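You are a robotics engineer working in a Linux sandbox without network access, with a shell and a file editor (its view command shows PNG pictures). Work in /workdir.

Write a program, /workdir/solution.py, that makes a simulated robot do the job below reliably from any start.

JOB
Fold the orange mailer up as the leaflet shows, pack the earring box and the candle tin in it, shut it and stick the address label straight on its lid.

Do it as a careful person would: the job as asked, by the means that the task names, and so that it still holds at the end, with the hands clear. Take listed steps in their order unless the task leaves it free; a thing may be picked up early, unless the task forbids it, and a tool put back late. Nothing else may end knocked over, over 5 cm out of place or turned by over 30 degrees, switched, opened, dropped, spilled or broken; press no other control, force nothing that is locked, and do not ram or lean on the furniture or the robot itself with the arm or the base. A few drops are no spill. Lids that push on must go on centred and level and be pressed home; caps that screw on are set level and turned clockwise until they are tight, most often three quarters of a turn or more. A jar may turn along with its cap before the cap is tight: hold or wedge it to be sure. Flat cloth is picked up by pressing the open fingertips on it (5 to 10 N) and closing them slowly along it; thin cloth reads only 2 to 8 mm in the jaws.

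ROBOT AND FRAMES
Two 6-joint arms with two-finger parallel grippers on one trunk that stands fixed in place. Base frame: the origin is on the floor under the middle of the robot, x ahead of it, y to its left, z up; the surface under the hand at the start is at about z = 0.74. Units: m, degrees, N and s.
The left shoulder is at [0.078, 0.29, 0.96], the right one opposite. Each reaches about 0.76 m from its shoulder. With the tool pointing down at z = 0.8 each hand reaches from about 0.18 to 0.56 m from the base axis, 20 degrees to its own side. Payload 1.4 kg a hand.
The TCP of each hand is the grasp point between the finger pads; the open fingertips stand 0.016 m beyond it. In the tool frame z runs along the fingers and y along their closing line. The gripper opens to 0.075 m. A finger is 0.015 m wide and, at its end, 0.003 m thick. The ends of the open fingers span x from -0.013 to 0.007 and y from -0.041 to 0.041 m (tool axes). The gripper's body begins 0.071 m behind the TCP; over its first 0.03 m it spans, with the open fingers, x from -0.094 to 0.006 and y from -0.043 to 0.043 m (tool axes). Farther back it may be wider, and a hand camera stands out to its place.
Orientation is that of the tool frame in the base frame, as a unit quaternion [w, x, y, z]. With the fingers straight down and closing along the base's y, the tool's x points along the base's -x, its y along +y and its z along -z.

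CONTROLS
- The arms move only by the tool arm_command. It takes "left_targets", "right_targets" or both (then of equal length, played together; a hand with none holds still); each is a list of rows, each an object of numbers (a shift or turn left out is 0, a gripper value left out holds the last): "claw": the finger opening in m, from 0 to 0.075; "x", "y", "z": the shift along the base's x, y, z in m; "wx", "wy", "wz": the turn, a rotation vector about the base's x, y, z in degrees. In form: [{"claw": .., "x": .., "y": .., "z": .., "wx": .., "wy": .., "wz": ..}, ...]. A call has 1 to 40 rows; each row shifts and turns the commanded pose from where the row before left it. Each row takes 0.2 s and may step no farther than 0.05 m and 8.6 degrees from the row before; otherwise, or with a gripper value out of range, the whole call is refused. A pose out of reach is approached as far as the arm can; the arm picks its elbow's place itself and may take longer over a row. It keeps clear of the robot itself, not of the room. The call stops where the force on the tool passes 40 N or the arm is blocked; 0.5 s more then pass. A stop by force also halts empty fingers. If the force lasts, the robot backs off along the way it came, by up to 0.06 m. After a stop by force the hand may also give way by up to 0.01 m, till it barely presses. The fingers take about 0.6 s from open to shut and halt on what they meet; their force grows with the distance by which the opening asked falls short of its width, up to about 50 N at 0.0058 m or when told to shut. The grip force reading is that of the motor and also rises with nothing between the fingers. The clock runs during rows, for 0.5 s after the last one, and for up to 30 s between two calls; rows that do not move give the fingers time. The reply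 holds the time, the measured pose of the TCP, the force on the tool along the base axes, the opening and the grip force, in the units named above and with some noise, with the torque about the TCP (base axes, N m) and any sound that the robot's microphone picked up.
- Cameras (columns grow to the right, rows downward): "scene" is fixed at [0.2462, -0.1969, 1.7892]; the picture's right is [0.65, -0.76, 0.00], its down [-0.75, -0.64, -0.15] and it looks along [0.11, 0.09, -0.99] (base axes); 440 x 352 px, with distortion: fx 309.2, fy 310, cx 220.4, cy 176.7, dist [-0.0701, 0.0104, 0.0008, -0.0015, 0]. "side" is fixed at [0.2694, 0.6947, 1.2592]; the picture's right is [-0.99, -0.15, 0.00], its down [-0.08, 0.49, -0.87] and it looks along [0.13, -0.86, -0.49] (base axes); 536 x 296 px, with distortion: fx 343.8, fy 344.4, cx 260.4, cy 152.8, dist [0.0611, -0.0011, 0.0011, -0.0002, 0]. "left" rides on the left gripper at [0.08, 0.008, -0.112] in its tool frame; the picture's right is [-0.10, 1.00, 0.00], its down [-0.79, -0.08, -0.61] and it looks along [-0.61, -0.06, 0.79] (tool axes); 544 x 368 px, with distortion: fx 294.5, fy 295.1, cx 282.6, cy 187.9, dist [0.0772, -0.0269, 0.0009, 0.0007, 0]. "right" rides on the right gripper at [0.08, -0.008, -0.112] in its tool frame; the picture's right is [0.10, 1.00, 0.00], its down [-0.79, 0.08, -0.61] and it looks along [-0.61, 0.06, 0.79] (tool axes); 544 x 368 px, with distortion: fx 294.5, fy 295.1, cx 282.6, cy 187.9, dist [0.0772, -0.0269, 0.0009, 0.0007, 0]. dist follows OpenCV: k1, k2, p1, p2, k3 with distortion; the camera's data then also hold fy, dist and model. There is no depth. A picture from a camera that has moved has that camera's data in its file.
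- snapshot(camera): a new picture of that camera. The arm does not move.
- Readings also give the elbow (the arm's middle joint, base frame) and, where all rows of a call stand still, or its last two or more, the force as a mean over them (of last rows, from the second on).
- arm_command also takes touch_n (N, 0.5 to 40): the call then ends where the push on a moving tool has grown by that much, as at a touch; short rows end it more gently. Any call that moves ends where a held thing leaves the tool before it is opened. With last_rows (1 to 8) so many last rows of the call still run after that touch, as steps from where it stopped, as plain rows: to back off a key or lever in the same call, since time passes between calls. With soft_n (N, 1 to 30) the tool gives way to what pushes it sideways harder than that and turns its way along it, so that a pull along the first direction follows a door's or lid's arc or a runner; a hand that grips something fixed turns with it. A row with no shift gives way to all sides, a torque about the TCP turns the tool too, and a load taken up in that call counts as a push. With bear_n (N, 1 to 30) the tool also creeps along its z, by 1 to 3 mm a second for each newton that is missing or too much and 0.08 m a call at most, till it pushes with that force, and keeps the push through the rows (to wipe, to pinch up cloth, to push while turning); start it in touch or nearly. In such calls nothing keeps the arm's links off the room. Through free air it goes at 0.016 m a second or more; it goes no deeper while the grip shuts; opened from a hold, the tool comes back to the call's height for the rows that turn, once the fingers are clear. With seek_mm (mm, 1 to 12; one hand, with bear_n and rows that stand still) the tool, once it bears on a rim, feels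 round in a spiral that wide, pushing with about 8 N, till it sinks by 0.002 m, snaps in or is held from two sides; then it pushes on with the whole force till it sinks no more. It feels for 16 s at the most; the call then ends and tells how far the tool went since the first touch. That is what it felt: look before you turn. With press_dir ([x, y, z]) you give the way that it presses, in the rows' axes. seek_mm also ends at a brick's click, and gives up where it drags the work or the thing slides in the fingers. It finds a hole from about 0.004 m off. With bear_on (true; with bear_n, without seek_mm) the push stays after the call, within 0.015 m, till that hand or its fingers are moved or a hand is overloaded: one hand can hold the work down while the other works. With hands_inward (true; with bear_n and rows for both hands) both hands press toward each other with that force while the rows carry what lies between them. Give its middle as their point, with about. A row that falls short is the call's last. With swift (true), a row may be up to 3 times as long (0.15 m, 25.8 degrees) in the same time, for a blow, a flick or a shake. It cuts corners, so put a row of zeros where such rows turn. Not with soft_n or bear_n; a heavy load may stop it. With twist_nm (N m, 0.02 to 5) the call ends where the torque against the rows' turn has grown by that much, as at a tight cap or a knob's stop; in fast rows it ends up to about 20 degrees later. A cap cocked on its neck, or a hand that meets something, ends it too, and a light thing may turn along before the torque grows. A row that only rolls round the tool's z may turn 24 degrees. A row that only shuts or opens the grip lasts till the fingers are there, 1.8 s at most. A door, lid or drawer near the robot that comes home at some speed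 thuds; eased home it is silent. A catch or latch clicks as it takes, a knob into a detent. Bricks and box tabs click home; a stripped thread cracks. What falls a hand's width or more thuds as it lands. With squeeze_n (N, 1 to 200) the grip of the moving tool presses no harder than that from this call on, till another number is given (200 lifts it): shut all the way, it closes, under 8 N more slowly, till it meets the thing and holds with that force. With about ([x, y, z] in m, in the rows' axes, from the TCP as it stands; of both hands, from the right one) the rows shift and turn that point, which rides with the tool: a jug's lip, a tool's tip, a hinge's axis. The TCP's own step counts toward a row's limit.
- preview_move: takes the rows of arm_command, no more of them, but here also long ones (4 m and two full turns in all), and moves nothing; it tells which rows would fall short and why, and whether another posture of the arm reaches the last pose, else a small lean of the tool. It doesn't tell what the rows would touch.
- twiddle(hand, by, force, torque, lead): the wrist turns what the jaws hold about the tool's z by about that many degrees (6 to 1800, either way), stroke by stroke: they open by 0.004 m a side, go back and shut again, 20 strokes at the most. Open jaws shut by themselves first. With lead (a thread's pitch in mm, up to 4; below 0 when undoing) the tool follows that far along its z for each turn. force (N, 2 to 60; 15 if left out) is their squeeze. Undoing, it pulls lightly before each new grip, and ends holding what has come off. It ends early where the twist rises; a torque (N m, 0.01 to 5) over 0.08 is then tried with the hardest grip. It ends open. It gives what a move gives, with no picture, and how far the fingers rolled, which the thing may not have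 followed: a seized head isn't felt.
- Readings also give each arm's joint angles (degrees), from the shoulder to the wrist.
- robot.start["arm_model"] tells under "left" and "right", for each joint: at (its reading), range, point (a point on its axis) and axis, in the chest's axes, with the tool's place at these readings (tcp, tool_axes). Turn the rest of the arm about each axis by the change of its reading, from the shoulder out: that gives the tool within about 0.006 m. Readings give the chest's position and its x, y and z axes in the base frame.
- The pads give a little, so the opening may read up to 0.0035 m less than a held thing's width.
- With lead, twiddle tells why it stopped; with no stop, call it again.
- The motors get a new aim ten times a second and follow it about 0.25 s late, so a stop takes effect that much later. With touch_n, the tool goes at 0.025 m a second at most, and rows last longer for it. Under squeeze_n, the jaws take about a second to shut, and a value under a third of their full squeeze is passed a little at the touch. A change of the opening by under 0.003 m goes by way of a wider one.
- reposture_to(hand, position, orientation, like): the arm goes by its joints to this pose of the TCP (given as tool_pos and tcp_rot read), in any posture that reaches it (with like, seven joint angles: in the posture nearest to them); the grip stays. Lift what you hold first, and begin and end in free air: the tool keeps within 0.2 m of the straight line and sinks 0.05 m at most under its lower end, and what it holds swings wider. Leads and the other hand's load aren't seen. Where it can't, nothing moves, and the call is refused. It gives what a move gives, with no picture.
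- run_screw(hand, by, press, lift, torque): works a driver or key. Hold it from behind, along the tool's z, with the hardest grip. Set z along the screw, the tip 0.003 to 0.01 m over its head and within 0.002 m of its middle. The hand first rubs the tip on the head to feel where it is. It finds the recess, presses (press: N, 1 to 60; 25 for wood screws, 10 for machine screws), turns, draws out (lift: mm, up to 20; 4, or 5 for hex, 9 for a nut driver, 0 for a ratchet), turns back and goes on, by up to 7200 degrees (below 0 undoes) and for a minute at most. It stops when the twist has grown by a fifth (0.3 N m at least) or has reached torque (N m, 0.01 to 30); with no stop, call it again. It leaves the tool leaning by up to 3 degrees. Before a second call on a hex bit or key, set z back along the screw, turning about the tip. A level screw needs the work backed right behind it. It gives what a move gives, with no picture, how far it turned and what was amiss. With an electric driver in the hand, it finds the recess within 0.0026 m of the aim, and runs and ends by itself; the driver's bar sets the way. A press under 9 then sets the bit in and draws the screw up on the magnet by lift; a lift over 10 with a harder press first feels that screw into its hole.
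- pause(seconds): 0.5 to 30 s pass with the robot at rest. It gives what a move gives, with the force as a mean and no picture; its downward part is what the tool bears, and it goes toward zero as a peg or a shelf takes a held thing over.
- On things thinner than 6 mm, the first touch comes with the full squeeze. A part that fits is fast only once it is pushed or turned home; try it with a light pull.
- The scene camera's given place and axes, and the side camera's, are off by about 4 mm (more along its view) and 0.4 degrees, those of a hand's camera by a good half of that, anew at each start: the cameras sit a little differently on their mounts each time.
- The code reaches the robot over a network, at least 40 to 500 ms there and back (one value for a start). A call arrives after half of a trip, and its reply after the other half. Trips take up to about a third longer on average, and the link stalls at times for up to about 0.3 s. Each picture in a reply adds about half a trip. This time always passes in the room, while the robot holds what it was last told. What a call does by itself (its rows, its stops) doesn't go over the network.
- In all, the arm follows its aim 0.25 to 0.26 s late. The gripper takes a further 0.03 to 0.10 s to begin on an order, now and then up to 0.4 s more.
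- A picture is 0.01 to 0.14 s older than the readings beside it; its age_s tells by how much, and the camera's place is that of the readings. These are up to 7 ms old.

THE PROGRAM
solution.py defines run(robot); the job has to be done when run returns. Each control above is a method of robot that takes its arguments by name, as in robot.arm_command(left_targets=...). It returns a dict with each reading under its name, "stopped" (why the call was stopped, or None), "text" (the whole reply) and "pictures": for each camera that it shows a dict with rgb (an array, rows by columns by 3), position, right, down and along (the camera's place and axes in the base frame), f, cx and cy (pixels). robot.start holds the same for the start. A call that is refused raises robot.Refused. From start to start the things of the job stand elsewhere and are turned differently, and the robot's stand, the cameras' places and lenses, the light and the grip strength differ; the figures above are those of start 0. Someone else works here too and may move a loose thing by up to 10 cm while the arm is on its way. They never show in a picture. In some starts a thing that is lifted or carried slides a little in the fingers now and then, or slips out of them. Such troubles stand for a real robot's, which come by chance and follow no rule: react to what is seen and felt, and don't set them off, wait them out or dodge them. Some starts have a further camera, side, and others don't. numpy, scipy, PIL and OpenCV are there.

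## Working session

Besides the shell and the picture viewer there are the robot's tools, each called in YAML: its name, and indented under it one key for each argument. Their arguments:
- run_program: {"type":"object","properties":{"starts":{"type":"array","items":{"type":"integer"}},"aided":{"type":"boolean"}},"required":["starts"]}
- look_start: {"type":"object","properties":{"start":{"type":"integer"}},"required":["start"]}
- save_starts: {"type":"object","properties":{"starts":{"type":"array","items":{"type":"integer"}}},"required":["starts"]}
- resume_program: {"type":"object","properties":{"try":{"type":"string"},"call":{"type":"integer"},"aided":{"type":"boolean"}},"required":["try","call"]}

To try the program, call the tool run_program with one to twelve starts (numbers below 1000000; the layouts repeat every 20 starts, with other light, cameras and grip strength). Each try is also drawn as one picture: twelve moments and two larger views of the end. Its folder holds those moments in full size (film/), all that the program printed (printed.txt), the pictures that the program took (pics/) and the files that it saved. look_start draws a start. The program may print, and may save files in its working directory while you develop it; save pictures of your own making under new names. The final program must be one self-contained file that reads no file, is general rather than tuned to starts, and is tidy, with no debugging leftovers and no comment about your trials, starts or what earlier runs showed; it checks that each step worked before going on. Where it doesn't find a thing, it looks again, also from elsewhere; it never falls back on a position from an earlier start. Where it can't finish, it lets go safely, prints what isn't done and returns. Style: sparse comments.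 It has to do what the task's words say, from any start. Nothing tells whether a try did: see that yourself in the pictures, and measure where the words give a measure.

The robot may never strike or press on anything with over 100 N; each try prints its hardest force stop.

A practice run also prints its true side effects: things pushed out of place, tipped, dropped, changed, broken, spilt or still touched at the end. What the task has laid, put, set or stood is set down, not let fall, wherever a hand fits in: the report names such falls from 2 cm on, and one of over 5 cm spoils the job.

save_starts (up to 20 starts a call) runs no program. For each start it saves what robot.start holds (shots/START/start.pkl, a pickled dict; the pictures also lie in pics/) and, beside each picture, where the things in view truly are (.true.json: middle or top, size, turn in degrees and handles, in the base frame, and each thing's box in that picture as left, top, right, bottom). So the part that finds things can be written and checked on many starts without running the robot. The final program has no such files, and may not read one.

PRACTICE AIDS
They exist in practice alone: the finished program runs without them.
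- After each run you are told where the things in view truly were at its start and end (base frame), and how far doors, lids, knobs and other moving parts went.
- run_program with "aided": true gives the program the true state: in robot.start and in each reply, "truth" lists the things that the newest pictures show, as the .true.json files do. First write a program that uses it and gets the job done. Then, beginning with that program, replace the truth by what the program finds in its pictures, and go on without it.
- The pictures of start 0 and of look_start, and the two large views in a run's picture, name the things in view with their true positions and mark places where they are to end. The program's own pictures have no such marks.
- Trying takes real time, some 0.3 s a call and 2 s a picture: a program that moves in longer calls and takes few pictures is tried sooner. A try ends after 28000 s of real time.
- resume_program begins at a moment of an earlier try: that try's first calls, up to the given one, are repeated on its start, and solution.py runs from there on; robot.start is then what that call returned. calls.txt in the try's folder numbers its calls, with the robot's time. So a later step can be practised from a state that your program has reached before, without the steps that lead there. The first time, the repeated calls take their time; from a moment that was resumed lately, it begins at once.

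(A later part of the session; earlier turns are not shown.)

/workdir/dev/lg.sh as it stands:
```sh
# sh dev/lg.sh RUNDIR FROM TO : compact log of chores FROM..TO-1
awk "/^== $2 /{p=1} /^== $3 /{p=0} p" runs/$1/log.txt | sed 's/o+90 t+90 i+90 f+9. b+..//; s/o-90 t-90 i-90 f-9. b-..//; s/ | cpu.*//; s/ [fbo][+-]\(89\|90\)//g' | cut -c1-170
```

run_program:
  starts: [56,32,28,42,30,33,35,37]
  aided: true

```text
start 56: the program ran to its end; ended at 1255 s after 701 calls; force stops 0; side effects: none; picture: runs/081_start56/film.png
truly, at the start (base frame, m): orange mailer middle [0.362, 0.062, 0.741], turned 117.0 degrees; earring box middle [0.428, 0.333, 0.748], turned -140.0 degrees; orange mailer inside top [0.358, 0.06, 0.743], turned 117.0 degrees; candle tin middle [0.497, 0.241, 0.748], turned -52.0 degrees; address label middle [0.298, -0.234, 0.815], turned -129.0 degrees; gravestone middle [0.309, 0.62, 0.766], turned -90.0 degrees; chimney middle [0.309, 0.555, 0.76], turned -90.0 degrees; dead tree middle [0.367, 0.61, 0.778], turned -90.0 degrees; orange mailer left lid wing middle [0.261, -0.093, 0.741], turned to 0.0 degrees (shut 90.0, open 0.0); roof bat middle [0.367, 0.525, 0.775], turned -90.0 degrees; chimney middle [0.309, 0.505, 0.76], turned -90.0 degrees; orange mailer left back ear middle [0.337, -0.065, 0.741], turned to 0.0 degrees (shut 90.0, open 0.0); orange mailer lid middle [0.219, -0.01, 0.741], turned to -0.0 degrees (shut 90.0, open 0.0); orange mailer back wall middle [0.29, 0.026, 0.741], turned to -0.0 degrees (shut 90.0, open 0.0); post holder middle [0.367, 0.565, 0.747], turned -90.0 degrees; orange mailer tuck flap middle [0.152, -0.044, 0.741], turned to -0.0 degrees (shut 90.0, open 0.0)
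truly, at the end (base frame, m): orange mailer middle [0.416, 0.021, 0.741], turned -71.0 degrees; earring box middle [0.418, -0.008, 0.751], turned 19.0 degrees; orange mailer inside top [0.42, 0.023, 0.743], turned -71.0 degrees; candle tin middle [0.403, 0.049, 0.751], turned -61.0 degrees; address label middle [0.424, 0.008, 0.799], turned -71.0 degrees; label feeder middle [0.333, -0.262, 0.777], turned -129.0 degrees; orange mailer left wall top middle [0.39, 0.097, 0.799], turned to 90.7 degrees (shut 90.0, open 0.0); orange mailer left front ear middle [0.362, 0.087, 0.769], turned to 89.4 degrees (shut 90.0, open 0.0); orange mailer left outer wall middle [0.389, 0.1, 0.771], turned to 89.5 degrees (shut 90.0, open 0.0); orange mailer left inner wall middle [0.391, 0.093, 0.771], turned to 88.6 degrees (shut 90.0, open 0.0); orange mailer left lid wing middle [0.394, 0.087, 0.776], turned to 97.4 degrees (shut 90.0, open 0.0); orange mailer left back ear middle [0.417, 0.106, 0.769], turned to 89.4 degrees (shut 90.0, open 0.0); orange mailer front wall middle [0.367, 0.004, 0.77], turned to 89.1 degrees (shut 90.0, open 0.0); orange mailer tuck flap middle [0.37, 0.005, 0.769], turned to 87.9 degrees (shut 90.0, open 0.0); orange mailer right front ear middle [0.415, -0.064, 0.769], turned to 89.4 degrees (shut 90.0, open 0.0); orange mailer lid middle [0.417, 0.022, 0.797], turned to 91.6 degrees (shut 90.0, open 0.0)
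truly, parts that move: orange mailer left lid wing turns from 90 (shut) to 0 (open) degrees: 0 at the start, 0 to 162.7 on the way, 97.4 at the end; orange mailer left back ear turns from 90 (shut) to 0 (open) degrees: 0 at the start, 0 to 157.5 on the way, 89.4 at the end; orange mailer lid turns from 90 (shut) to 0 (open) degrees: -0 at the start, -12.1 to 95.6 on the way, 91.6 at the end; orange mailer back wall turns from 90 (shut) to 0 (open) degrees: -0 at the start, -0 to 139.4 on the way, 91.1 at the end; orange mailer tuck flap turns from 90 (shut) to 0 (open) degrees: -0 at the start, -0.1 to 117.3 on the way, 87.9 at the end; orange mailer left outer wall turns from 90 (shut) to 0 (open) degrees: -0 at the start, -0 to 90.5 on the way, 89.5 at the end; orange mailer left wall top turns from 90 (shut) to 0 (open) degrees: -0 at the start, -1 to 93.7 on the way, 90.7 at the end; orange mailer right lid wing turns from 90 (shut) to 0 (open) degrees: 0 at the start, 0 to 172 on the way, 103.1 at the end
a move through free air was stopped: stopped in row 3 (left hand): the held thing left the tool; the commanded pose is now the measured one
the earring box is not between the fingers
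gap left 7.75 7.75 [-298.   -3.  165.]
near [ 0. -0.  0. -1.] 0.7670003
left [-2.  0.  0. -4.] 0.052854743
label [14.  2.  0.] -1.8000000000000114 0.9732823
gap left 7.5 7.75 [-299.   -5.  162.]
reached the end

start 32: the program ran to its end; ended at 1578 s after 803 calls; force stops 0; side effects: none; picture: runs/081_start32/film.png
truly, at the start (base frame, m): orange mailer middle [0.407, -0.006, 0.741], turned -42.0 degrees; earring box middle [0.275, 0.22, 0.748], turned 23.0 degrees; orange mailer inside top [0.41, -0.003, 0.743], turned -42.0 degrees; candle tin middle [0.358, 0.33, 0.748], turned 79.0 degrees; address label middle [0.485, -0.417, 0.815], turned -69.0 degrees; orange mailer front wall middle [0.353, -0.066, 0.741], turned to 0.0 degrees (shut 90.0, open 0.0); orange mailer left front ear middle [0.278, 0.003, 0.741], turned to -0.0 degrees (shut 90.0, open 0.0); orange mailer right front ear middle [0.43, -0.133, 0.741], turned to -0.0 degrees (shut 90.0, open 0.0); orange mailer left inner wall middle [0.276, 0.112, 0.741], turned to -0.0 degrees (shut 90.0, open 0.0); orange mailer left wall top middle [0.299, 0.091, 0.741], turned to -0.0 degrees (shut 90.0, open 0.0); orange mailer left back ear middle [0.384, 0.121, 0.741], turned to 0.0 degrees (shut 90.0, open 0.0); orange mailer left outer wall middle [0.323, 0.069, 0.741], turned to -0.0 degrees (shut 90.0, open 0.0); orange mailer right outer wall middle [0.491, -0.081, 0.741], turned to -0.0 degrees (shut 90.0, open 0.0); orange mailer left lid wing middle [0.445, 0.175, 0.741], turned to 0.0 degrees (shut 90.0, open 0.0); orange mailer right wall top middle [0.515, -0.103, 0.741], turned to -0.0 degrees (shut 90.0, open 0.0); orange mailer back wall middle [0.461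, 0.054, 0.741], turned to -0.0 degrees (shut 90.0, open 0.0)
truly, at the end (base frame, m): orange mailer middle [0.422, 0.014, 0.741], turned -60.0 degrees; earring box middle [0.433, -0.011, 0.751], turned -150.0 degrees; orange mailer inside top [0.426, 0.016, 0.743], turned -60.0 degrees; candle tin middle [0.403, 0.038, 0.751], turned -4.0 degrees; address label middle [0.43, 0.006, 0.799], turned -59.0 degrees; orange mailer left wall top middle [0.382, 0.084, 0.799], turned to 91.6 degrees (shut 90.0, open 0.0); orange mailer left front ear middle [0.357, 0.069, 0.77], turned to 89.4 degrees (shut 90.0, open 0.0); orange mailer left outer wall middle [0.381, 0.087, 0.771], turned to 89.5 degrees (shut 90.0, open 0.0); orange mailer left inner wall middle [0.384, 0.081, 0.771], turned to 87.7 degrees (shut 90.0, open 0.0); orange mailer left lid wing middle [0.388, 0.076, 0.776], turned to 95.4 degrees (shut 90.0, open 0.0); orange mailer left back ear middle [0.407, 0.098, 0.769], turned to 89.5 degrees (shut 90.0, open 0.0); chimney middle [0.359, 0.455, 0.76], turned -90.0 degrees; orange mailer front wall middle [0.377, -0.011, 0.77], turned to 88.8 degrees (shut 90.0, open 0.0); orange mailer tuck flap middle [0.38, -0.01, 0.769], turned to 88.2 degrees (shut 90.0, open 0.0); orange mailer lid middle [0.422, 0.015, 0.797], turned to 91.3 degrees (shut 90.0, open 0.0); orange mailer right front ear middle [0.436, -0.07, 0.77], turned to 89.4 degrees (shut 90.0, open 0.0)
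truly, parts that move: orange mailer front wall turns from 90 (shut) to 0 (open) degrees: 0 at the start, 0 to 105.8 on the way, 88.8 at the end; orange mailer left front ear turns from 90 (shut) to 0 (open) degrees: -0 at the start, -0 to 163.8 on the way, 89.4 at the end; orange mailer right front ear turns from 90 (shut) to 0 (open) degrees: -0 at the start, -0 to 161.5 on the way, 89.4 at the end; orange mailer left inner wall turns from 90 (shut) to 0 (open) degrees: -0 at the start, -0.1 to 109.4 on the way, 87.7 at the end; orange mailer left wall top turns from 90 (shut) to 0 (open) degrees: -0 at the start, -0.1 to 98.4 on the way, 91.6 at the end; orange mailer left back ear turns from 90 (shut) to 0 (open) degrees: 0 at the start, -0.8 to 154.6 on the way, 89.5 at the end; orange mailer left outer wall turns from 90 (shut) to 0 (open) degrees: -0 at the start, -0.3 to 90.5 on the way, 89.5 at the end; orange mailer right outer wall turns from 90 (shut) to 0 (open) degrees: -0 at the start, -0.3 to 90.5 on the way, 89.5 at the end
a hand has met something on its way
gap left 6.0 6.25 [-320.    6.  165.]
near [-0. -1. -2.  2.] 0.84019935
left [0. 0. 4. 2.] 0.028297467
held [-5. -2.  5.] 0.72895074
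label [10.  2.  0.] -0.15000000000000568 0.96244574
gap left 7.0 6.5 [-300.  -11.  168.]
reached the end

start 28: the program ran to its end; ended at 1087 s after 620 calls; force stops 0; side effects: none; picture: runs/081_start28/film.png
truly, at the start (base frame, m): orange mailer middle [0.375, -0.06, 0.741], turned -86.0 degrees; earring box middle [0.475, 0.165, 0.748], turned 147.0 degrees; orange mailer inside top [0.379, -0.06, 0.743], turned -86.0 degrees; candle tin middle [0.529, 0.257, 0.748], turned 33.0 degrees; address label middle [0.5, -0.362, 0.815], turned -108.0 degrees; orange mailer right front ear middle [0.303, -0.168, 0.741], turned to -0.0 degrees (shut 90.0, open 0.0); orange mailer front wall middle [0.295, -0.066, 0.741], turned to 0.0 degrees (shut 90.0, open 0.0); orange mailer right outer wall middle [0.383, -0.172, 0.741], turned to -0.0 degrees (shut 90.0, open 0.0); orange mailer right wall top middle [0.385, -0.204, 0.741], turned to -0.0 degrees (shut 90.0, open 0.0); chimney middle [0.409, 0.455, 0.76], turned -90.0 degrees; chimney middle [0.409, 0.505, 0.76], turned -90.0 degrees; orange mailer right inner wall middle [0.388, -0.236, 0.741], turned to -0.0 degrees (shut 90.0, open 0.0); roof bat middle [0.467, 0.475, 0.775], turned -90.0 degrees; orange mailer right back ear middle [0.461, -0.156, 0.741], turned to 0.0 degrees (shut 90.0, open 0.0); orange mailer left front ear middle [0.289, 0.037, 0.741], turned to -0.0 degrees (shut 90.0, open 0.0); gravestone middle [0.409, 0.57, 0.766], turned -90.0 degrees
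truly, at the end (base frame, m): orange mailer middle [0.4, 0.016, 0.741], turned -60.0 degrees; earring box middle [0.408, -0.017, 0.751], turned -150.0 degrees; orange mailer inside top [0.404, 0.018, 0.743], turned -60.0 degrees; candle tin middle [0.383, 0.039, 0.751], turned -20.0 degrees; address label middle [0.405, 0.006, 0.799], turned -61.0 degrees; orange mailer left wall top middle [0.361, 0.086, 0.799], turned to 92.5 degrees (shut 90.0, open 0.0); orange mailer left front ear middle [0.334, 0.07, 0.77], turned to 89.4 degrees (shut 90.0, open 0.0); orange mailer left outer wall middle [0.359, 0.088, 0.771], turned to 89.5 degrees (shut 90.0, open 0.0); orange mailer left inner wall middle [0.362, 0.082, 0.771], turned to 86.8 degrees (shut 90.0, open 0.0); orange mailer left lid wing middle [0.368, 0.075, 0.777], turned to 101.8 degrees (shut 90.0, open 0.0); orange mailer left back ear middle [0.385, 0.099, 0.769], turned to 89.5 degrees (shut 90.0, open 0.0); orange mailer front wall middle [0.354, -0.01, 0.77], turned to 87.2 degrees (shut 90.0, open 0.0); orange mailer tuck flap middle [0.358, -0.008, 0.769], turned to 88.2 degrees (shut 90.0, open 0.0); orange mailer right front ear middle [0.413, -0.069, 0.77], turned to 89.4 degrees (shut 90.0, open 0.0); orange mailer lid middle [0.4, 0.016, 0.797], turned to 91.3 degrees (shut 90.0, open 0.0); orange mailer right wall top middle [0.44, -0.054, 0.799], turned to 93.9 degrees (shut 90.0, open 0.0)
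truly, parts that move: orange mailer right front ear turns from 90 (shut) to 0 (open) degrees: -0 at the start, -0 to 161.9 on the way, 89.4 at the end; orange mailer front wall turns from 90 (shut) to 0 (open) degrees: 0 at the start, 0 to 106 on the way, 87.2 at the end; orange mailer right outer wall turns from 90 (shut) to 0 (open) degrees: -0 at the start, -0.3 to 90.5 on the way, 89.5 at the end; orange mailer right wall top turns from 90 (shut) to 0 (open) degrees: -0 at the start, -0 to 94.7 on the way, 93.9 at the end; orange mailer right inner wall turns from 90 (shut) to 0 (open) degrees: -0 at the start, -0 to 109 on the way, 85.4 at the end; orange mailer right back ear turns from 90 (shut) to 0 (open) degrees: 0 at the start, -4.5 to 148.6 on the way, 89.5 at the end; orange mailer left front ear turns from 90 (shut) to 0 (open) degrees: -0 at the start, -0 to 163 on the way, 89.4 at the end; orange mailer back wall turns from 90 (shut) to 0 (open) degrees: -0 at the start, -0 to 138.1 on the way, 91.3 at the end
gap left 7.0 7.5 [-313.   -1.  178.]
near [ 2.  0. -0. -2.] 0.7389222
left [-1.  0.  1. -0.] 0.9520642
the label is still on the printer
near [ 1.  0.  0. -2.] 0.69980794
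left [ 0. -0.  4.  4.] 0.022374809
held [ 0. -7. -0.] 0.69946706
label [10. -1.  0.] -2.8499999999999943 0.9748946
gap left 6.75 7.25 [-328.   -2.  186.]
reached the end

start 42: the program ran to its end; ended at 1087 s after 637 calls; force stops 0; side effects: none; picture: runs/081_start42/film.png
truly, at the start (base frame, m): orange mailer middle [0.384, 0.085, 0.741], turned -102.0 degrees; earring box middle [0.327, 0.313, 0.748], turned -176.0 degrees; orange mailer inside top [0.388, 0.084, 0.743], turned -102.0 degrees; candle tin middle [0.391, 0.391, 0.748], turned 168.0 degrees; address label middle [0.556, -0.298, 0.815], turned -92.0 degrees; orange mailer right front ear middle [0.285, 0.001, 0.741], turned to -0.0 degrees (shut 90.0, open 0.0); orange mailer left front ear middle [0.329, 0.201, 0.741], turned to -0.0 degrees (shut 90.0, open 0.0); orange mailer right outer wall middle [0.36, -0.025, 0.741], turned to -0.0 degrees (shut 90.0, open 0.0); orange mailer right wall top middle [0.353, -0.057, 0.741], turned to -0.0 degrees (shut 90.0, open 0.0); orange mailer left outer wall middle [0.408, 0.195, 0.741], turned to -0.0 degrees (shut 90.0, open 0.0); orange mailer left wall top middle [0.415, 0.226, 0.741], turned to -0.0 degrees (shut 90.0, open 0.0); orange mailer right inner wall middle [0.347, -0.088, 0.741], turned to -0.0 degrees (shut 90.0, open 0.0); orange mailer left inner wall middle [0.422, 0.257, 0.741], turned to -0.0 degrees (shut 90.0, open 0.0); orange mailer front wall middle [0.306, 0.102, 0.741], turned to 0.0 degrees (shut 90.0, open 0.0); orange mailer right back ear middle [0.44, -0.032, 0.741], turned to 0.0 degrees (shut 90.0, open 0.0); orange mailer left back ear middle [0.483, 0.168, 0.741], turned to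 0.0 degrees (shut 90.0, open 0.0)
truly, at the end (base frame, m): orange mailer middle [0.406, 0.02, 0.741], turned -62.0 degrees; earring box middle [0.419, -0.006, 0.751], turned -152.0 degrees; orange mailer inside top [0.41, 0.022, 0.743], turned -62.0 degrees; candle tin middle [0.381, 0.041, 0.751], turned -176.0 degrees; address label middle [0.416, 0.012, 0.799], turned -63.0 degrees; orange mailer left wall top middle [0.368, 0.091, 0.799], turned to 93.1 degrees (shut 90.0, open 0.0); orange mailer left front ear middle [0.342, 0.077, 0.77], turned to 89.4 degrees (shut 90.0, open 0.0); orange mailer left outer wall middle [0.366, 0.094, 0.771], turned to 89.5 degrees (shut 90.0, open 0.0); orange mailer left inner wall middle [0.37, 0.087, 0.771], turned to 86.2 degrees (shut 90.0, open 0.0); orange mailer left lid wing middle [0.375, 0.081, 0.776], turned to 100.4 degrees (shut 90.0, open 0.0); orange mailer left back ear middle [0.393, 0.104, 0.769], turned to 89.5 degrees (shut 90.0, open 0.0); orange mailer front wall middle [0.36, -0.005, 0.77], turned to 88.8 degrees (shut 90.0, open 0.0); orange mailer tuck flap middle [0.363, -0.003, 0.769], turned to 88.2 degrees (shut 90.0, open 0.0); orange mailer right front ear middle [0.418, -0.064, 0.77], turned to 89.4 degrees (shut 90.0, open 0.0); orange mailer lid middle [0.406, 0.02, 0.797], turned to 91.3 degrees (shut 90.0, open 0.0); orange mailer right wall top middle [0.444, -0.05, 0.799], turned to 94.5 degrees (shut 90.0, open 0.0)
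truly, parts that move: orange mailer right front ear turns from 90 (shut) to 0 (open) degrees: -0 at the start, -0 to 162.7 on the way, 89.4 at the end; orange mailer left front ear turns from 90 (shut) to 0 (open) degrees: -0 at the start, -0 to 160.9 on the way, 89.4 at the end; orange mailer right outer wall turns from 90 (shut) to 0 (open) degrees: -0 at the start, -0.3 to 90.4 on the way, 89.5 at the end; orange mailer right wall top turns from 90 (shut) to 0 (open) degrees: -0 at the start, -0 to 94.8 on the way, 94.5 at the end; orange mailer left outer wall turns from 90 (shut) to 0 (open) degrees: -0 at the start, -0.2 to 90.5 on the way, 89.5 at the end; orange mailer left wall top turns from 90 (shut) to 0 (open) degrees: -0 at the start, -0 to 98.2 on the way, 93.1 at the end; orange mailer right inner wall turns from 90 (shut) to 0 (open) degrees: -0 at the start, -0 to 114.6 on the way, 84.8 at the end; orange mailer left inner wall turns from 90 (shut) to 0 (open) degrees: -0 at the start, -0 to 110.6 on the way, 86.2 at the end
gap left 8.0 7.5 [-312.   -4.  178.]
near [ 0.  1.  0. -2.] 0.7241438
left [ 1. -0.  4. -2.] 0.02525837
held [-1.  2. -1.] 0.71716994
label [11.  5.  0.] -3.3000000000000114 0.98212826
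gap left 7.75 7.5 [-312.  -10.  178.]
reached the end

start 30: the program ran to its end; ended at 1290 s after 631 calls; force stops 0; side effects: none; picture: runs/081_start30/film.png
truly, at the start (base frame, m): orange mailer middle [0.466, 0.025, 0.741], turned 129.0 degrees; earring box middle [0.421, 0.339, 0.748], turned -159.0 degrees; orange mailer inside top [0.463, 0.022, 0.743], turned 129.0 degrees; candle tin middle [0.525, 0.221, 0.748], turned -77.0 degrees; address label middle [0.562, -0.357, 0.815], turned -62.0 degrees; orange mailer right inner wall middle [0.354, 0.161, 0.741], turned to -0.0 degrees (shut 90.0, open 0.0); orange mailer tuck flap middle [0.285, -0.124, 0.741], turned to -0.0 degrees (shut 90.0, open 0.0); orange mailer right wall top middle [0.374, 0.137, 0.741], turned to -0.0 degrees (shut 90.0, open 0.0); orange mailer lid middle [0.343, -0.076, 0.741], turned to -0.0 degrees (shut 90.0, open 0.0); orange mailer right outer wall middle [0.395, 0.112, 0.741], turned to -0.0 degrees (shut 90.0, open 0.0); orange mailer right back ear middle [0.34, 0.054, 0.741], turned to 0.0 degrees (shut 90.0, open 0.0); orange mailer right lid wing middle [0.284, -0.004, 0.741], turned to 0.0 degrees (shut 90.0, open 0.0); orange mailer right front ear middle [0.462, 0.154, 0.741], turned to -0.0 degrees (shut 90.0, open 0.0); orange mailer left lid wing middle [0.402, -0.148, 0.741], turned to 0.0 degrees (shut 90.0, open 0.0); orange mailer back wall middle [0.404, -0.026, 0.741], turned to -0.0 degrees (shut 90.0, open 0.0); orange mailer left back ear middle [0.47, -0.104, 0.741], turned to 0.0 degrees (shut 90.0, open 0.0)
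truly, at the end (base frame, m): orange mailer middle [0.395, -0.002, 0.741], turned -51.0 degrees; earring box middle [0.409, -0.032, 0.751], turned -140.0 degrees; orange mailer inside top [0.398, 0.001, 0.743], turned -51.0 degrees; candle tin middle [0.37, 0.015, 0.751], turned -39.0 degrees; address label middle [0.411, -0.011, 0.809], turned -50.0 degrees; orange mailer left wall top middle [0.345, 0.061, 0.799], turned to 92.4 degrees (shut 90.0, open 0.0); orange mailer tuck flap middle [0.357, -0.033, 0.792], turned to 96.9 degrees (shut 90.0, open 0.0); orange mailer left lid wing middle [0.35, 0.049, 0.788], turned to 100.5 degrees (shut 90.0, open 0.0); orange mailer front wall middle [0.353, -0.036, 0.77], turned to 84.4 degrees (shut 90.0, open 0.0); orange mailer left outer wall middle [0.342, 0.063, 0.771], turned to 89.5 degrees (shut 90.0, open 0.0); orange mailer lid middle [0.396, -0.001, 0.808], turned to 78.5 degrees (shut 90.0, open 0.0); orange mailer left inner wall middle [0.347, 0.058, 0.771], turned to 86.9 degrees (shut 90.0, open 0.0); orange mailer left back ear middle [0.367, 0.078, 0.769], turned to 89.5 degrees (shut 90.0, open 0.0); orange mailer left front ear middle [0.32, 0.04, 0.771], turned to 89.4 degrees (shut 90.0, open 0.0); orange mailer right wall top middle [0.446, -0.064, 0.799], turned to 91.9 degrees (shut 90.0, open 0.0); orange mailer right front ear middle [0.421, -0.084, 0.771], turned to 89.4 degrees (shut 90.0, open 0.0)
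truly, parts that move: orange mailer right inner wall turns from 90 (shut) to 0 (open) degrees: -0 at the start, -0 to 119.3 on the way, 87.4 at the end; orange mailer tuck flap turns from 90 (shut) to 0 (open) degrees: -0 at the start, -0.2 to 136.8 on the way, 96.9 at the end; orange mailer right wall top turns from 90 (shut) to 0 (open) degrees: -0 at the start, -0 to 94.4 on the way, 91.9 at the end; orange mailer lid turns from 90 (shut) to 0 (open) degrees: -0 at the start, -8.4 to 92.8 on the way, 78.5 at the end; orange mailer right outer wall turns from 90 (shut) to 0 (open) degrees: -0 at the start, -0.3 to 90.5 on the way, 89.5 at the end; orange mailer right back ear turns from 90 (shut) to 0 (open) degrees: 0 at the start, -1.1 to 151.7 on the way, 89.4 at the end; orange mailer right lid wing turns from 90 (shut) to 0 (open) degrees: 0 at the start, 0 to 169.4 on the way, 101 at the end; orange mailer right front ear turns from 90 (shut) to 0 (open) degrees: -0 at the start, -0 to 162.6 on the way, 89.4 at the end
gap left 7.0 7.0 [-273.   37.  175.]
near [-1. -1. -1.  1.] 0.871097
left [ 0.  0. -8. -3.] 0.01041137
held [-2.  2.  4.] 0.7909714
label [28. -2.  0.] 11.10000000000008 0.62264436
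the label lies askew
gave up at the address label

start 33: the program ran to its end; ended at 1112 s after 599 calls; force stops 0; side effects: none; picture: runs/081_start33/film.png
truly, at the start (base frame, m): orange mailer middle [0.394, 0.019, 0.741], turned -64.0 degrees; earring box middle [0.353, 0.428, 0.748], turned -166.0 degrees; orange mailer inside top [0.398, 0.02, 0.743], turned -64.0 degrees; candle tin middle [0.437, 0.302, 0.748], turned -103.0 degrees; address label middle [0.59, -0.266, 0.815], turned -105.0 degrees; orange mailer front wall middle [0.322, -0.016, 0.741], turned to 0.0 degrees (shut 90.0, open 0.0); orange mailer left inner wall middle [0.317, 0.177, 0.741], turned to -0.0 degrees (shut 90.0, open 0.0); orange mailer right front ear middle [0.368, -0.108, 0.741], turned to -0.0 degrees (shut 90.0, open 0.0); orange mailer left wall top middle [0.331, 0.149, 0.741], turned to -0.0 degrees (shut 90.0, open 0.0); orange mailer left outer wall middle [0.345, 0.12, 0.741], turned to -0.0 degrees (shut 90.0, open 0.0); orange mailer left front ear middle [0.278, 0.076, 0.741], turned to -0.0 degrees (shut 90.0, open 0.0); orange mailer left back ear middle [0.421, 0.145, 0.741], turned to 0.0 degrees (shut 90.0, open 0.0); orange mailer right outer wall middle [0.443, -0.083, 0.741], turned to -0.0 degrees (shut 90.0, open 0.0); orange mailer right wall top middle [0.457, -0.112, 0.741], turned to -0.0 degrees (shut 90.0, open 0.0); orange mailer right inner wall middle [0.471, -0.14, 0.741], turned to -0.0 degrees (shut 90.0, open 0.0); orange mailer left lid wing middle [0.497, 0.172, 0.741], turned to 0.0 degrees (shut 90.0, open 0.0)
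truly, at the end (base frame, m): orange mailer middle [0.439, 0.04, 0.741], turned -81.0 degrees; earring box middle [0.441, 0.011, 0.751], turned -171.0 degrees; orange mailer inside top [0.443, 0.041, 0.743], turned -81.0 degrees; candle tin middle [0.428, 0.069, 0.751], turned -96.0 degrees; address label middle [0.448, 0.031, 0.799], turned -81.0 degrees; orange mailer left front ear middle [0.396, 0.114, 0.771], turned to 89.5 degrees (shut 90.0, open 0.0); orange mailer left wall top middle [0.426, 0.119, 0.799], turned to 92.8 degrees (shut 90.0, open 0.0); orange mailer left outer wall middle [0.426, 0.122, 0.771], turned to 89.5 degrees (shut 90.0, open 0.0); orange mailer left inner wall middle [0.427, 0.115, 0.771], turned to 86.5 degrees (shut 90.0, open 0.0); orange mailer left lid wing middle [0.429, 0.107, 0.777], turned to 101.5 degrees (shut 90.0, open 0.0); orange mailer front wall middle [0.386, 0.031, 0.77], turned to 85.4 degrees (shut 90.0, open 0.0); orange mailer tuck flap middle [0.391, 0.032, 0.769], turned to 88.1 degrees (shut 90.0, open 0.0); orange mailer left back ear middle [0.455, 0.124, 0.769], turned to 89.5 degrees (shut 90.0, open 0.0); orange mailer right front ear middle [0.422, -0.044, 0.771], turned to 89.5 degrees (shut 90.0, open 0.0); orange mailer lid middle [0.44, 0.04, 0.797], turned to 91.3 degrees (shut 90.0, open 0.0); orange mailer right wall top middle [0.452, -0.039, 0.799], turned to 92.5 degrees (shut 90.0, open 0.0)
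truly, parts that move: orange mailer front wall turns from 90 (shut) to 0 (open) degrees: 0 at the start, 0 to 106 on the way, 85.4 at the end; orange mailer left inner wall turns from 90 (shut) to 0 (open) degrees: -0 at the start, -0 to 110 on the way, 86.5 at the end; orange mailer right front ear turns from 90 (shut) to 0 (open) degrees: -0 at the start, -0 to 162.4 on the way, 89.5 at the end; orange mailer left wall top turns from 90 (shut) to 0 (open) degrees: -0 at the start, -0 to 98.3 on the way, 92.8 at the end; orange mailer left outer wall turns from 90 (shut) to 0 (open) degrees: -0 at the start, -0.3 to 90.4 on the way, 89.5 at the end; orange mailer left front ear turns from 90 (shut) to 0 (open) degrees: -0 at the start, -0 to 162.1 on the way, 89.5 at the end; orange mailer left back ear turns from 90 (shut) to 0 (open) degrees: 0 at the start, -0.6 to 152.1 on the way, 89.5 at the end; orange mailer right outer wall turns from 90 (shut) to 0 (open) degrees: -0 at the start, -0.3 to 90.5 on the way, 89.5 at the end
gap left 7.75 7.25 [-277.  -10.  165.]
near [-1.  0. -1. -1.] 0.6791427
left [11.  6.  9.  9.] 0.14394958
label [9. 6. 0.] -1.8000000000000114 0.95969754
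gap left 8.0 7.75 [-288.   -4.  175.]
reached the end

start 35: the program ran to its end; ended at 1317 s after 663 calls; force stops 0; side effects: none; picture: runs/081_start35/film.png
truly, at the start (base frame, m): orange mailer middle [0.467, 0.162, 0.741], turned 137.0 degrees; earring box middle [0.267, 0.236, 0.748], turned -10.0 degrees; orange mailer inside top [0.464, 0.159, 0.743], turned 137.0 degrees; candle tin middle [0.346, 0.429, 0.748], turned 27.0 degrees; address label middle [0.414, -0.314, 0.815], turned -91.0 degrees; orange mailer tuck flap middle [0.308, -0.011, 0.741], turned to -0.0 degrees (shut 90.0, open 0.0); orange mailer right inner wall middle [0.337, 0.281, 0.741], turned to -0.0 degrees (shut 90.0, open 0.0); orange mailer right wall top middle [0.36, 0.26, 0.741], turned to -0.0 degrees (shut 90.0, open 0.0); orange mailer right back ear middle [0.338, 0.173, 0.741], turned to 0.0 degrees (shut 90.0, open 0.0); orange mailer right outer wall middle [0.384, 0.238, 0.741], turned to -0.0 degrees (shut 90.0, open 0.0); orange mailer lid middle [0.359, 0.044, 0.741], turned to -0.0 degrees (shut 90.0, open 0.0); orange mailer right lid wing middle [0.29, 0.107, 0.741], turned to 0.0 degrees (shut 90.0, open 0.0); orange mailer right front ear middle [0.445, 0.289, 0.741], turned to -0.0 degrees (shut 90.0, open 0.0); orange mailer left lid wing middle [0.427, -0.019, 0.741], turned to 0.0 degrees (shut 90.0, open 0.0); orange mailer back wall middle [0.412, 0.102, 0.741], turned to -0.0 degrees (shut 90.0, open 0.0); orange mailer front wall middle [0.521, 0.221, 0.741], turned to 0.0 degrees (shut 90.0, open 0.0)
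truly, at the end (base frame, m): orange mailer middle [0.4, 0.021, 0.741], turned -71.0 degrees; earring box middle [0.404, -0.006, 0.751], turned -163.0 degrees; orange mailer inside top [0.404, 0.022, 0.743], turned -71.0 degrees; candle tin middle [0.381, 0.048, 0.751], turned 16.0 degrees; address label middle [0.402, 0.01, 0.799], turned -72.0 degrees; orange mailer left wall top middle [0.374, 0.097, 0.799], turned to 91.9 degrees (shut 90.0, open 0.0); orange mailer left front ear middle [0.346, 0.087, 0.77], turned to 89.4 degrees (shut 90.0, open 0.0); orange mailer left outer wall middle [0.373, 0.1, 0.771], turned to 89.5 degrees (shut 90.0, open 0.0); orange mailer left inner wall middle [0.376, 0.093, 0.771], turned to 87.4 degrees (shut 90.0, open 0.0); orange mailer left lid wing middle [0.379, 0.087, 0.776], turned to 97.3 degrees (shut 90.0, open 0.0); orange mailer left back ear middle [0.401, 0.106, 0.769], turned to 89.5 degrees (shut 90.0, open 0.0); orange mailer right front ear middle [0.397, -0.065, 0.77], turned to 89.4 degrees (shut 90.0, open 0.0); orange mailer front wall middle [0.35, 0.004, 0.77], turned to 87.3 degrees (shut 90.0, open 0.0); orange mailer tuck flap middle [0.354, 0.005, 0.769], turned to 88.2 degrees (shut 90.0, open 0.0); orange mailer right wall top middle [0.426, -0.055, 0.799], turned to 92.0 degrees (shut 90.0, open 0.0); orange mailer lid middle [0.4, 0.021, 0.797], turned to 91.3 degrees (shut 90.0, open 0.0)
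truly, parts that move: orange mailer tuck flap turns from 90 (shut) to 0 (open) degrees: -0 at the start, -0.2 to 117.8 on the way, 88.2 at the end; orange mailer right inner wall turns from 90 (shut) to 0 (open) degrees: -0 at the start, -0 to 120 on the way, 87.3 at the end; orange mailer right wall top turns from 90 (shut) to 0 (open) degrees: -0 at the start, -0 to 94.3 on the way, 92 at the end; orange mailer right back ear turns from 90 (shut) to 0 (open) degrees: 0 at the start, -1.1 to 153.5 on the way, 89.5 at the end; orange mailer right outer wall turns from 90 (shut) to 0 (open) degrees: -0 at the start, -0.2 to 90.5 on the way, 89.5 at the end; orange mailer lid turns from 90 (shut) to 0 (open) degrees: -0 at the start, -10.2 to 95.3 on the way, 91.3 at the end; orange mailer right lid wing turns from 90 (shut) to 0 (open) degrees: 0 at the start, 0 to 172 on the way, 103.1 at the end; orange mailer right front ear turns from 90 (shut) to 0 (open) degrees: -0 at the start, -0 to 162.8 on the way, 89.4 at the end
the earring box is not where it was
the earring box is not where it was
gap left 7.25 6.5 [-297.   17.  171.]
near [-0.  0.  0. -2.] 0.67383534
left [ 3.  5. -3.  0.] 0.023651218
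held [-1. -6.  1.] 0.66135687
label [10. -1.  0.] -2.6999999999999886 0.9720535
gap left 9.0 7.25 [-298.   16.  173.]
reached the end

start 37: the program ran to its end; ended at 1109 s after 637 calls; force stops 0; side effects: none; picture: runs/081_start37/film.png
truly, at the start (base frame, m): orange mailer middle [0.376, -0.01, 0.741], turned -97.0 degrees; earring box middle [0.351, 0.301, 0.748], turned -130.0 degrees; orange mailer inside top [0.38, -0.011, 0.743], turned -97.0 degrees; candle tin middle [0.451, 0.268, 0.748], turned -139.0 degrees; address label middle [0.388, -0.325, 0.815], turned -88.0 degrees; orange mailer right front ear middle [0.285, -0.102, 0.741], turned to -0.0 degrees (shut 90.0, open 0.0); orange mailer right outer wall middle [0.362, -0.122, 0.741], turned to -0.0 degrees (shut 90.0, open 0.0); orange mailer right wall top middle [0.358, -0.154, 0.741], turned to -0.0 degrees (shut 90.0, open 0.0); orange mailer front wall middle [0.296, 0.0, 0.741], turned to 0.0 degrees (shut 90.0, open 0.0); orange mailer right inner wall middle [0.354, -0.185, 0.741], turned to -0.0 degrees (shut 90.0, open 0.0); orange mailer right back ear middle [0.442, -0.121, 0.741], turned to 0.0 degrees (shut 90.0, open 0.0); orange mailer left inner wall middle [0.398, 0.165, 0.741], turned to -0.0 degrees (shut 90.0, open 0.0); orange mailer back wall middle [0.456, -0.02, 0.741], turned to -0.0 degrees (shut 90.0, open 0.0); orange mailer left wall top middle [0.394, 0.134, 0.741], turned to -0.0 degrees (shut 90.0, open 0.0); orange mailer left front ear middle [0.31, 0.101, 0.741], turned to -0.0 degrees (shut 90.0, open 0.0); orange mailer left outer wall middle [0.39, 0.102, 0.741], turned to -0.0 degrees (shut 90.0, open 0.0)
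truly, at the end (base frame, m): orange mailer middle [0.398, 0.014, 0.741], turned -60.0 degrees; earring box middle [0.402, -0.016, 0.751], turned -150.0 degrees; orange mailer inside top [0.401, 0.016, 0.743], turned -60.0 degrees; candle tin middle [0.375, 0.035, 0.751], turned -120.0 degrees; address label middle [0.405, 0.004, 0.799], turned -60.0 degrees; orange mailer left wall top middle [0.358, 0.083, 0.799], turned to 93.0 degrees (shut 90.0, open 0.0); orange mailer left front ear middle [0.332, 0.068, 0.77], turned to 89.4 degrees (shut 90.0, open 0.0); orange mailer left outer wall middle [0.356, 0.086, 0.771], turned to 89.5 degrees (shut 90.0, open 0.0); orange mailer left inner wall middle [0.36, 0.08, 0.771], turned to 86.3 degrees (shut 90.0, open 0.0); orange mailer left lid wing middle [0.365, 0.073, 0.776], turned to 101.1 degrees (shut 90.0, open 0.0); orange mailer left back ear middle [0.382, 0.097, 0.769], turned to 89.5 degrees (shut 90.0, open 0.0); label feeder middle [0.433, -0.323, 0.777], turned -88.0 degrees; orange mailer front wall middle [0.352, -0.013, 0.77], turned to 87.8 degrees (shut 90.0, open 0.0); orange mailer tuck flap middle [0.355, -0.011, 0.769], turned to 88.2 degrees (shut 90.0, open 0.0); orange mailer lid middle [0.398, 0.014, 0.797], turned to 91.3 degrees (shut 90.0, open 0.0); orange mailer right front ear middle [0.412, -0.071, 0.77], turned to 89.4 degrees (shut 90.0, open 0.0)
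truly, parts that move: orange mailer right front ear turns from 90 (shut) to 0 (open) degrees: -0 at the start, -0 to 162.2 on the way, 89.4 at the end; orange mailer right outer wall turns from 90 (shut) to 0 (open) degrees: -0 at the start, -0.2 to 90.4 on the way, 89.5 at the end; orange mailer right wall top turns from 90 (shut) to 0 (open) degrees: -0 at the start, -0.1 to 94.3 on the way, 93.3 at the end; orange mailer front wall turns from 90 (shut) to 0 (open) degrees: 0 at the start, 0 to 105.7 on the way, 87.8 at the end; orange mailer right inner wall turns from 90 (shut) to 0 (open) degrees: -0 at the start, -0 to 107.6 on the way, 86 at the end; orange mailer right back ear turns from 90 (shut) to 0 (open) degrees: 0 at the start, -4.2 to 154.1 on the way, 89.5 at the end; orange mailer left inner wall turns from 90 (shut) to 0 (open) degrees: -0 at the start, -0 to 110 on the way, 86.3 at the end; orange mailer back wall turns from 90 (shut) to 0 (open) degrees: -0 at the start, -0 to 137.8 on the way, 91.3 at the end
a move through free air was stopped: stopped in row 10 (left hand): the held thing left the tool; the commanded pose is now the measured one
gap left 8.0 7.25 [-309.   -2.  177.]
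near [ 2. -0.  0. -1.] 0.8319036
left [ 0. -4. -1. 10.] 0.021729022
held [-1. -1.  1.] 0.76293564
label [10.  2.  0.] -2.1000000000000227 0.9794808
gap left 7.25 6.75 [-308.    0.  174.]
reached the end
```

```bash
cd /workdir; sh dev/lg.sh 081_start30 15 19 | cut -c1-220
```

```text
== 15 shutting the lid call 513 t 1035 cpu 44
  SHOVE 513 (409 20 270) (380 20 310)
  LOOK 516 (410 18 270)  F89 B85 T70  w+105  w-98 | true (-0 1 -1) F90 B84 L-2 T72 t+92 t-93 i-87 w-101
    519 l(-44 -52 32) e(1 1 1) F(-0 0 1) o34.2 | (2 2 -1) 
    520 l(-44 -52 32) e(-0 0 0) F(-0 -1 -0) o28.3 | (2 2 -1) L-2
    521 l(-44 -52 32) e(-0 -0 0) F(-1 -2 0) o2.4 | (2 3 -1) 
    522 l(-0 -97 32) e(2 3 1) F(-2 -1 1) o2.4 | (6 -24 39) 
    523 l(-44 -57 32) e(4 1 0) F(-1 0 1) o26.4 | (8 -0 -1) 
    524 l(-55 -60 85) e(1 1 -0) F(-0 1 -2) o26.4 | (8 -0 -1) 
  LOOK 530 l r (382 18 310)  F91 B84 T72  w+105  w-101 | true (5 -0 -1) F90 T72 t+92 w+101 t-93 i-87 w-101
  AT 530 (382 18 310) s -1 leeway 11
  LOOK 533 r (381 18 309)  F93 B84 T72  w+105  w-101 | true (5 0 -0) F90 B84 T72 t+92 i+87 w+101 w-101
    536 r(78 -8 70) e(-1 -2 -2) F(1 1 -0) o1.2 | (5 1 -0) 
    537 r(78 -8 60) e(-0 -0 0) F(1 2 14) o0.3 | (5 1 -0) 
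  LOOK 540 r (381 18 310)  F93 B84 T73  w+105  w-101 | true (5 1 -1) F90 B84 T72 b+91 t+92 i+87 w+101 w-101
    541 l(-0 81 174) e(-0 -0 -0) F(-1 -0 2) o35.7 | (5 1 -1) T77
    542 l(-0 78 145) e(-1 -13 3)r(-3 0 -1) F(-4 -3 10) o36.3 | (5 1 -1) L10 T116
    543 l(-0 59 143) e(-1 -10 3)r(-2 -0 -1) F(-3 -1 9) o26.6 | (5 1 -1) L13
    544 l(-0 42 138) e(-1 -4 4) F(2 1 10) o27.1 | (5 1 -1) L20
    545 l(-0 26 129) e(-0 2 6) F(0 1 9) o26.9 | (5 1 -1) L28
    546 l(0 11 117) e(0 -4 1) F(-1 -2 7) o26.6 | (5 1 -1) L50
    547 l(-0 0 106) e(0 -6 -5) F(0 -3 5) o26.7 | (5 1 -1) L66
    548 l(-0 -6 97) e(1 -5 -6) F(-0 -3 4) o26.7 | (5 1 -1) L74
    549 l(0 -11 88) e(0 -4 -5) F(0 -2 2) o26.7 | (5 1 -1) L80
    550 l(-0 -12 86) e(-4 1 -7) F(0 0 0) o50.0 | (5 1 -1) T95
  LOOK 552 r (382 19 309)  F93 B87 L80 T98  w+90  w-90 | true (5 0 -0) F90 L82 T95 t+92 i+87 w+101 t-93 w-101
    553 r(103 -9 95) e(0 -1 1) F(-3 -5 -1) o0.9 | (5 0 -0) 
    554 l(0 -17 59) e(-7 4 2)r(1 1 0) F(-4 -1 15) o55.5 | (5 0 -0) L93 T87
    556 l(0 -25 120) e(-2 -1 -4) F(-1 1 -2) o56.0 | (5 -1 -0) L83 T96
  LOOK 562 l r (381 17 309)  F94 B90 L82 T92  w+90  w-90 | true (4 -0 -0) F90 L83 T96 t+92 w+101 t-93 i-87 w-101
== 16 pressing the lid home call 562 t 1128 cpu 52
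  AT 562 (381 17 309) s 1 leeway 11
  LOOK 565 (383 14 310)  F94 B91 L82 T92  w+90  w-90 | true (0 1 -1) F90 L83 T96 w+101 t-93 i-87 w-101
    568 r(42 -74 44) e(0 0 1) F(1 -3 1) o3.2 l(-22 -15 84) e(-2 -1 -1) F(-2 0 0) o2.9 | (4 -0 -0) 
    569 l(-22 -15 60) e(-3 -2 -0) F(-4 -1 20) o2.9 | (5 1 -0) B90 L93 T87
    570 r(42 -56 44) e(1 -3 -1) F(1 -2 1) o3.2 | (5 1 -0) 
    571 r(42 -54 44) e(1 -4 -1) F(1 -7 -1) o3.3 l(-22 -19 60) e(-3 -2 -0) F(-1 6 19) o2.9 | (5 1 -0) 
    572 r(42 -91 66) e(2 3 2) F(-0 2 -1) o3.2 l(-22 -19 60) e(-2 1 0) F(-3 1 16) o2.9 | (5 1 -0) 
    574 l(-22 -19 105) e(-3 -0 -0) F(1 -1 -1) o2.9 | (6 -0 -0) 
  LOOK 580 l r (382 17 310)  F89 B91 L91 T86  w+90  w-90 | true (5 0 -1) F90 L91 T88 t+92 t-92 i-87 w-101
== 17 the address label call 583 t 1196 cpu 53
  AT 583 (382 17 310) s 1 leeway 22
  SEEK 590 address label (560 -352 -62) (562 -357 75 -62 0)
    594 r(387 -148 79) e(-3 3 0) F(-0 -1 1) o21.4 | (5 0 -1) 
    598 r(393 -124 76) e(-2 1 -0) F(-1 -1 1) o21.4 | (5 0 -1) 
    599 r(394 -122 81) e(-3 -2 -6) F(-0 -3 -2) o12.6 | (5 0 -1) 
    600 r(394 -121 82) e(-1 -0 4) F(-1 -2 -1) o0.3 | (5 0 -1) 
    601 r(383 -169 136) e(-1 2 1) F(-0 0 -2) o0.2 | (5 0 -1) 
  LOOK 608 l (383 14 310)  F90 B91 L91 T86  w+90  w-90 | true (2 1 -1) F90 B91 L91 T88 t+92 t-92 i-87 w-101
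  LOOK 613 (384 13 309)  F90 B91 L91 T86  w+90  w-90 | true (1 0 -0) F90 L91 T88 t+92 w+101 t-92 i-87 w-101
    616 r(12 -2 119) e(-1 -1 -2) F(2 -1 1) o0.2 | (2 1 -1) 
  LOOK 617 (385 13 309)  F90 B92 L91 T86  w+90  w-90 | true (-0 -0 -0) F90 L91 T89 t+92 w+101 t-92 i-87 w-101
    618 r(12 -23 67) e(1 6 4)r(2 -0 -0) F(0 -0 3) o0.2 | (2 2 -1) i+87
    619 l(7 27 60) e(-1 -1 5) F(-5 -0 13) o1.6 | (2 1 -1) 
    620 r(12 -23 67) e(2 3 2)r(2 -0 -0) F(-0 -0 2) o12.4 | (3 2 -1) B91
    621 r(52 -80 122) e(1 2 0)r(2 0 0) F(-1 3 -0) o12.4 | (3 2 -1) F85
    623 l(-38 12 110) e(-0 -1 -2) F(2 1 -1) o1.6 | (20 -1 -1) L78 T97
  LOOK 629 l r (392 2 309)  F88 B92 L92 T85  w+90  w-90 | true (5 0 -0) F84 L78 T97 t+92 t-92 i-87 w-100
  TROUBLE 631 the label lies askew
GAVE UP the address label
```

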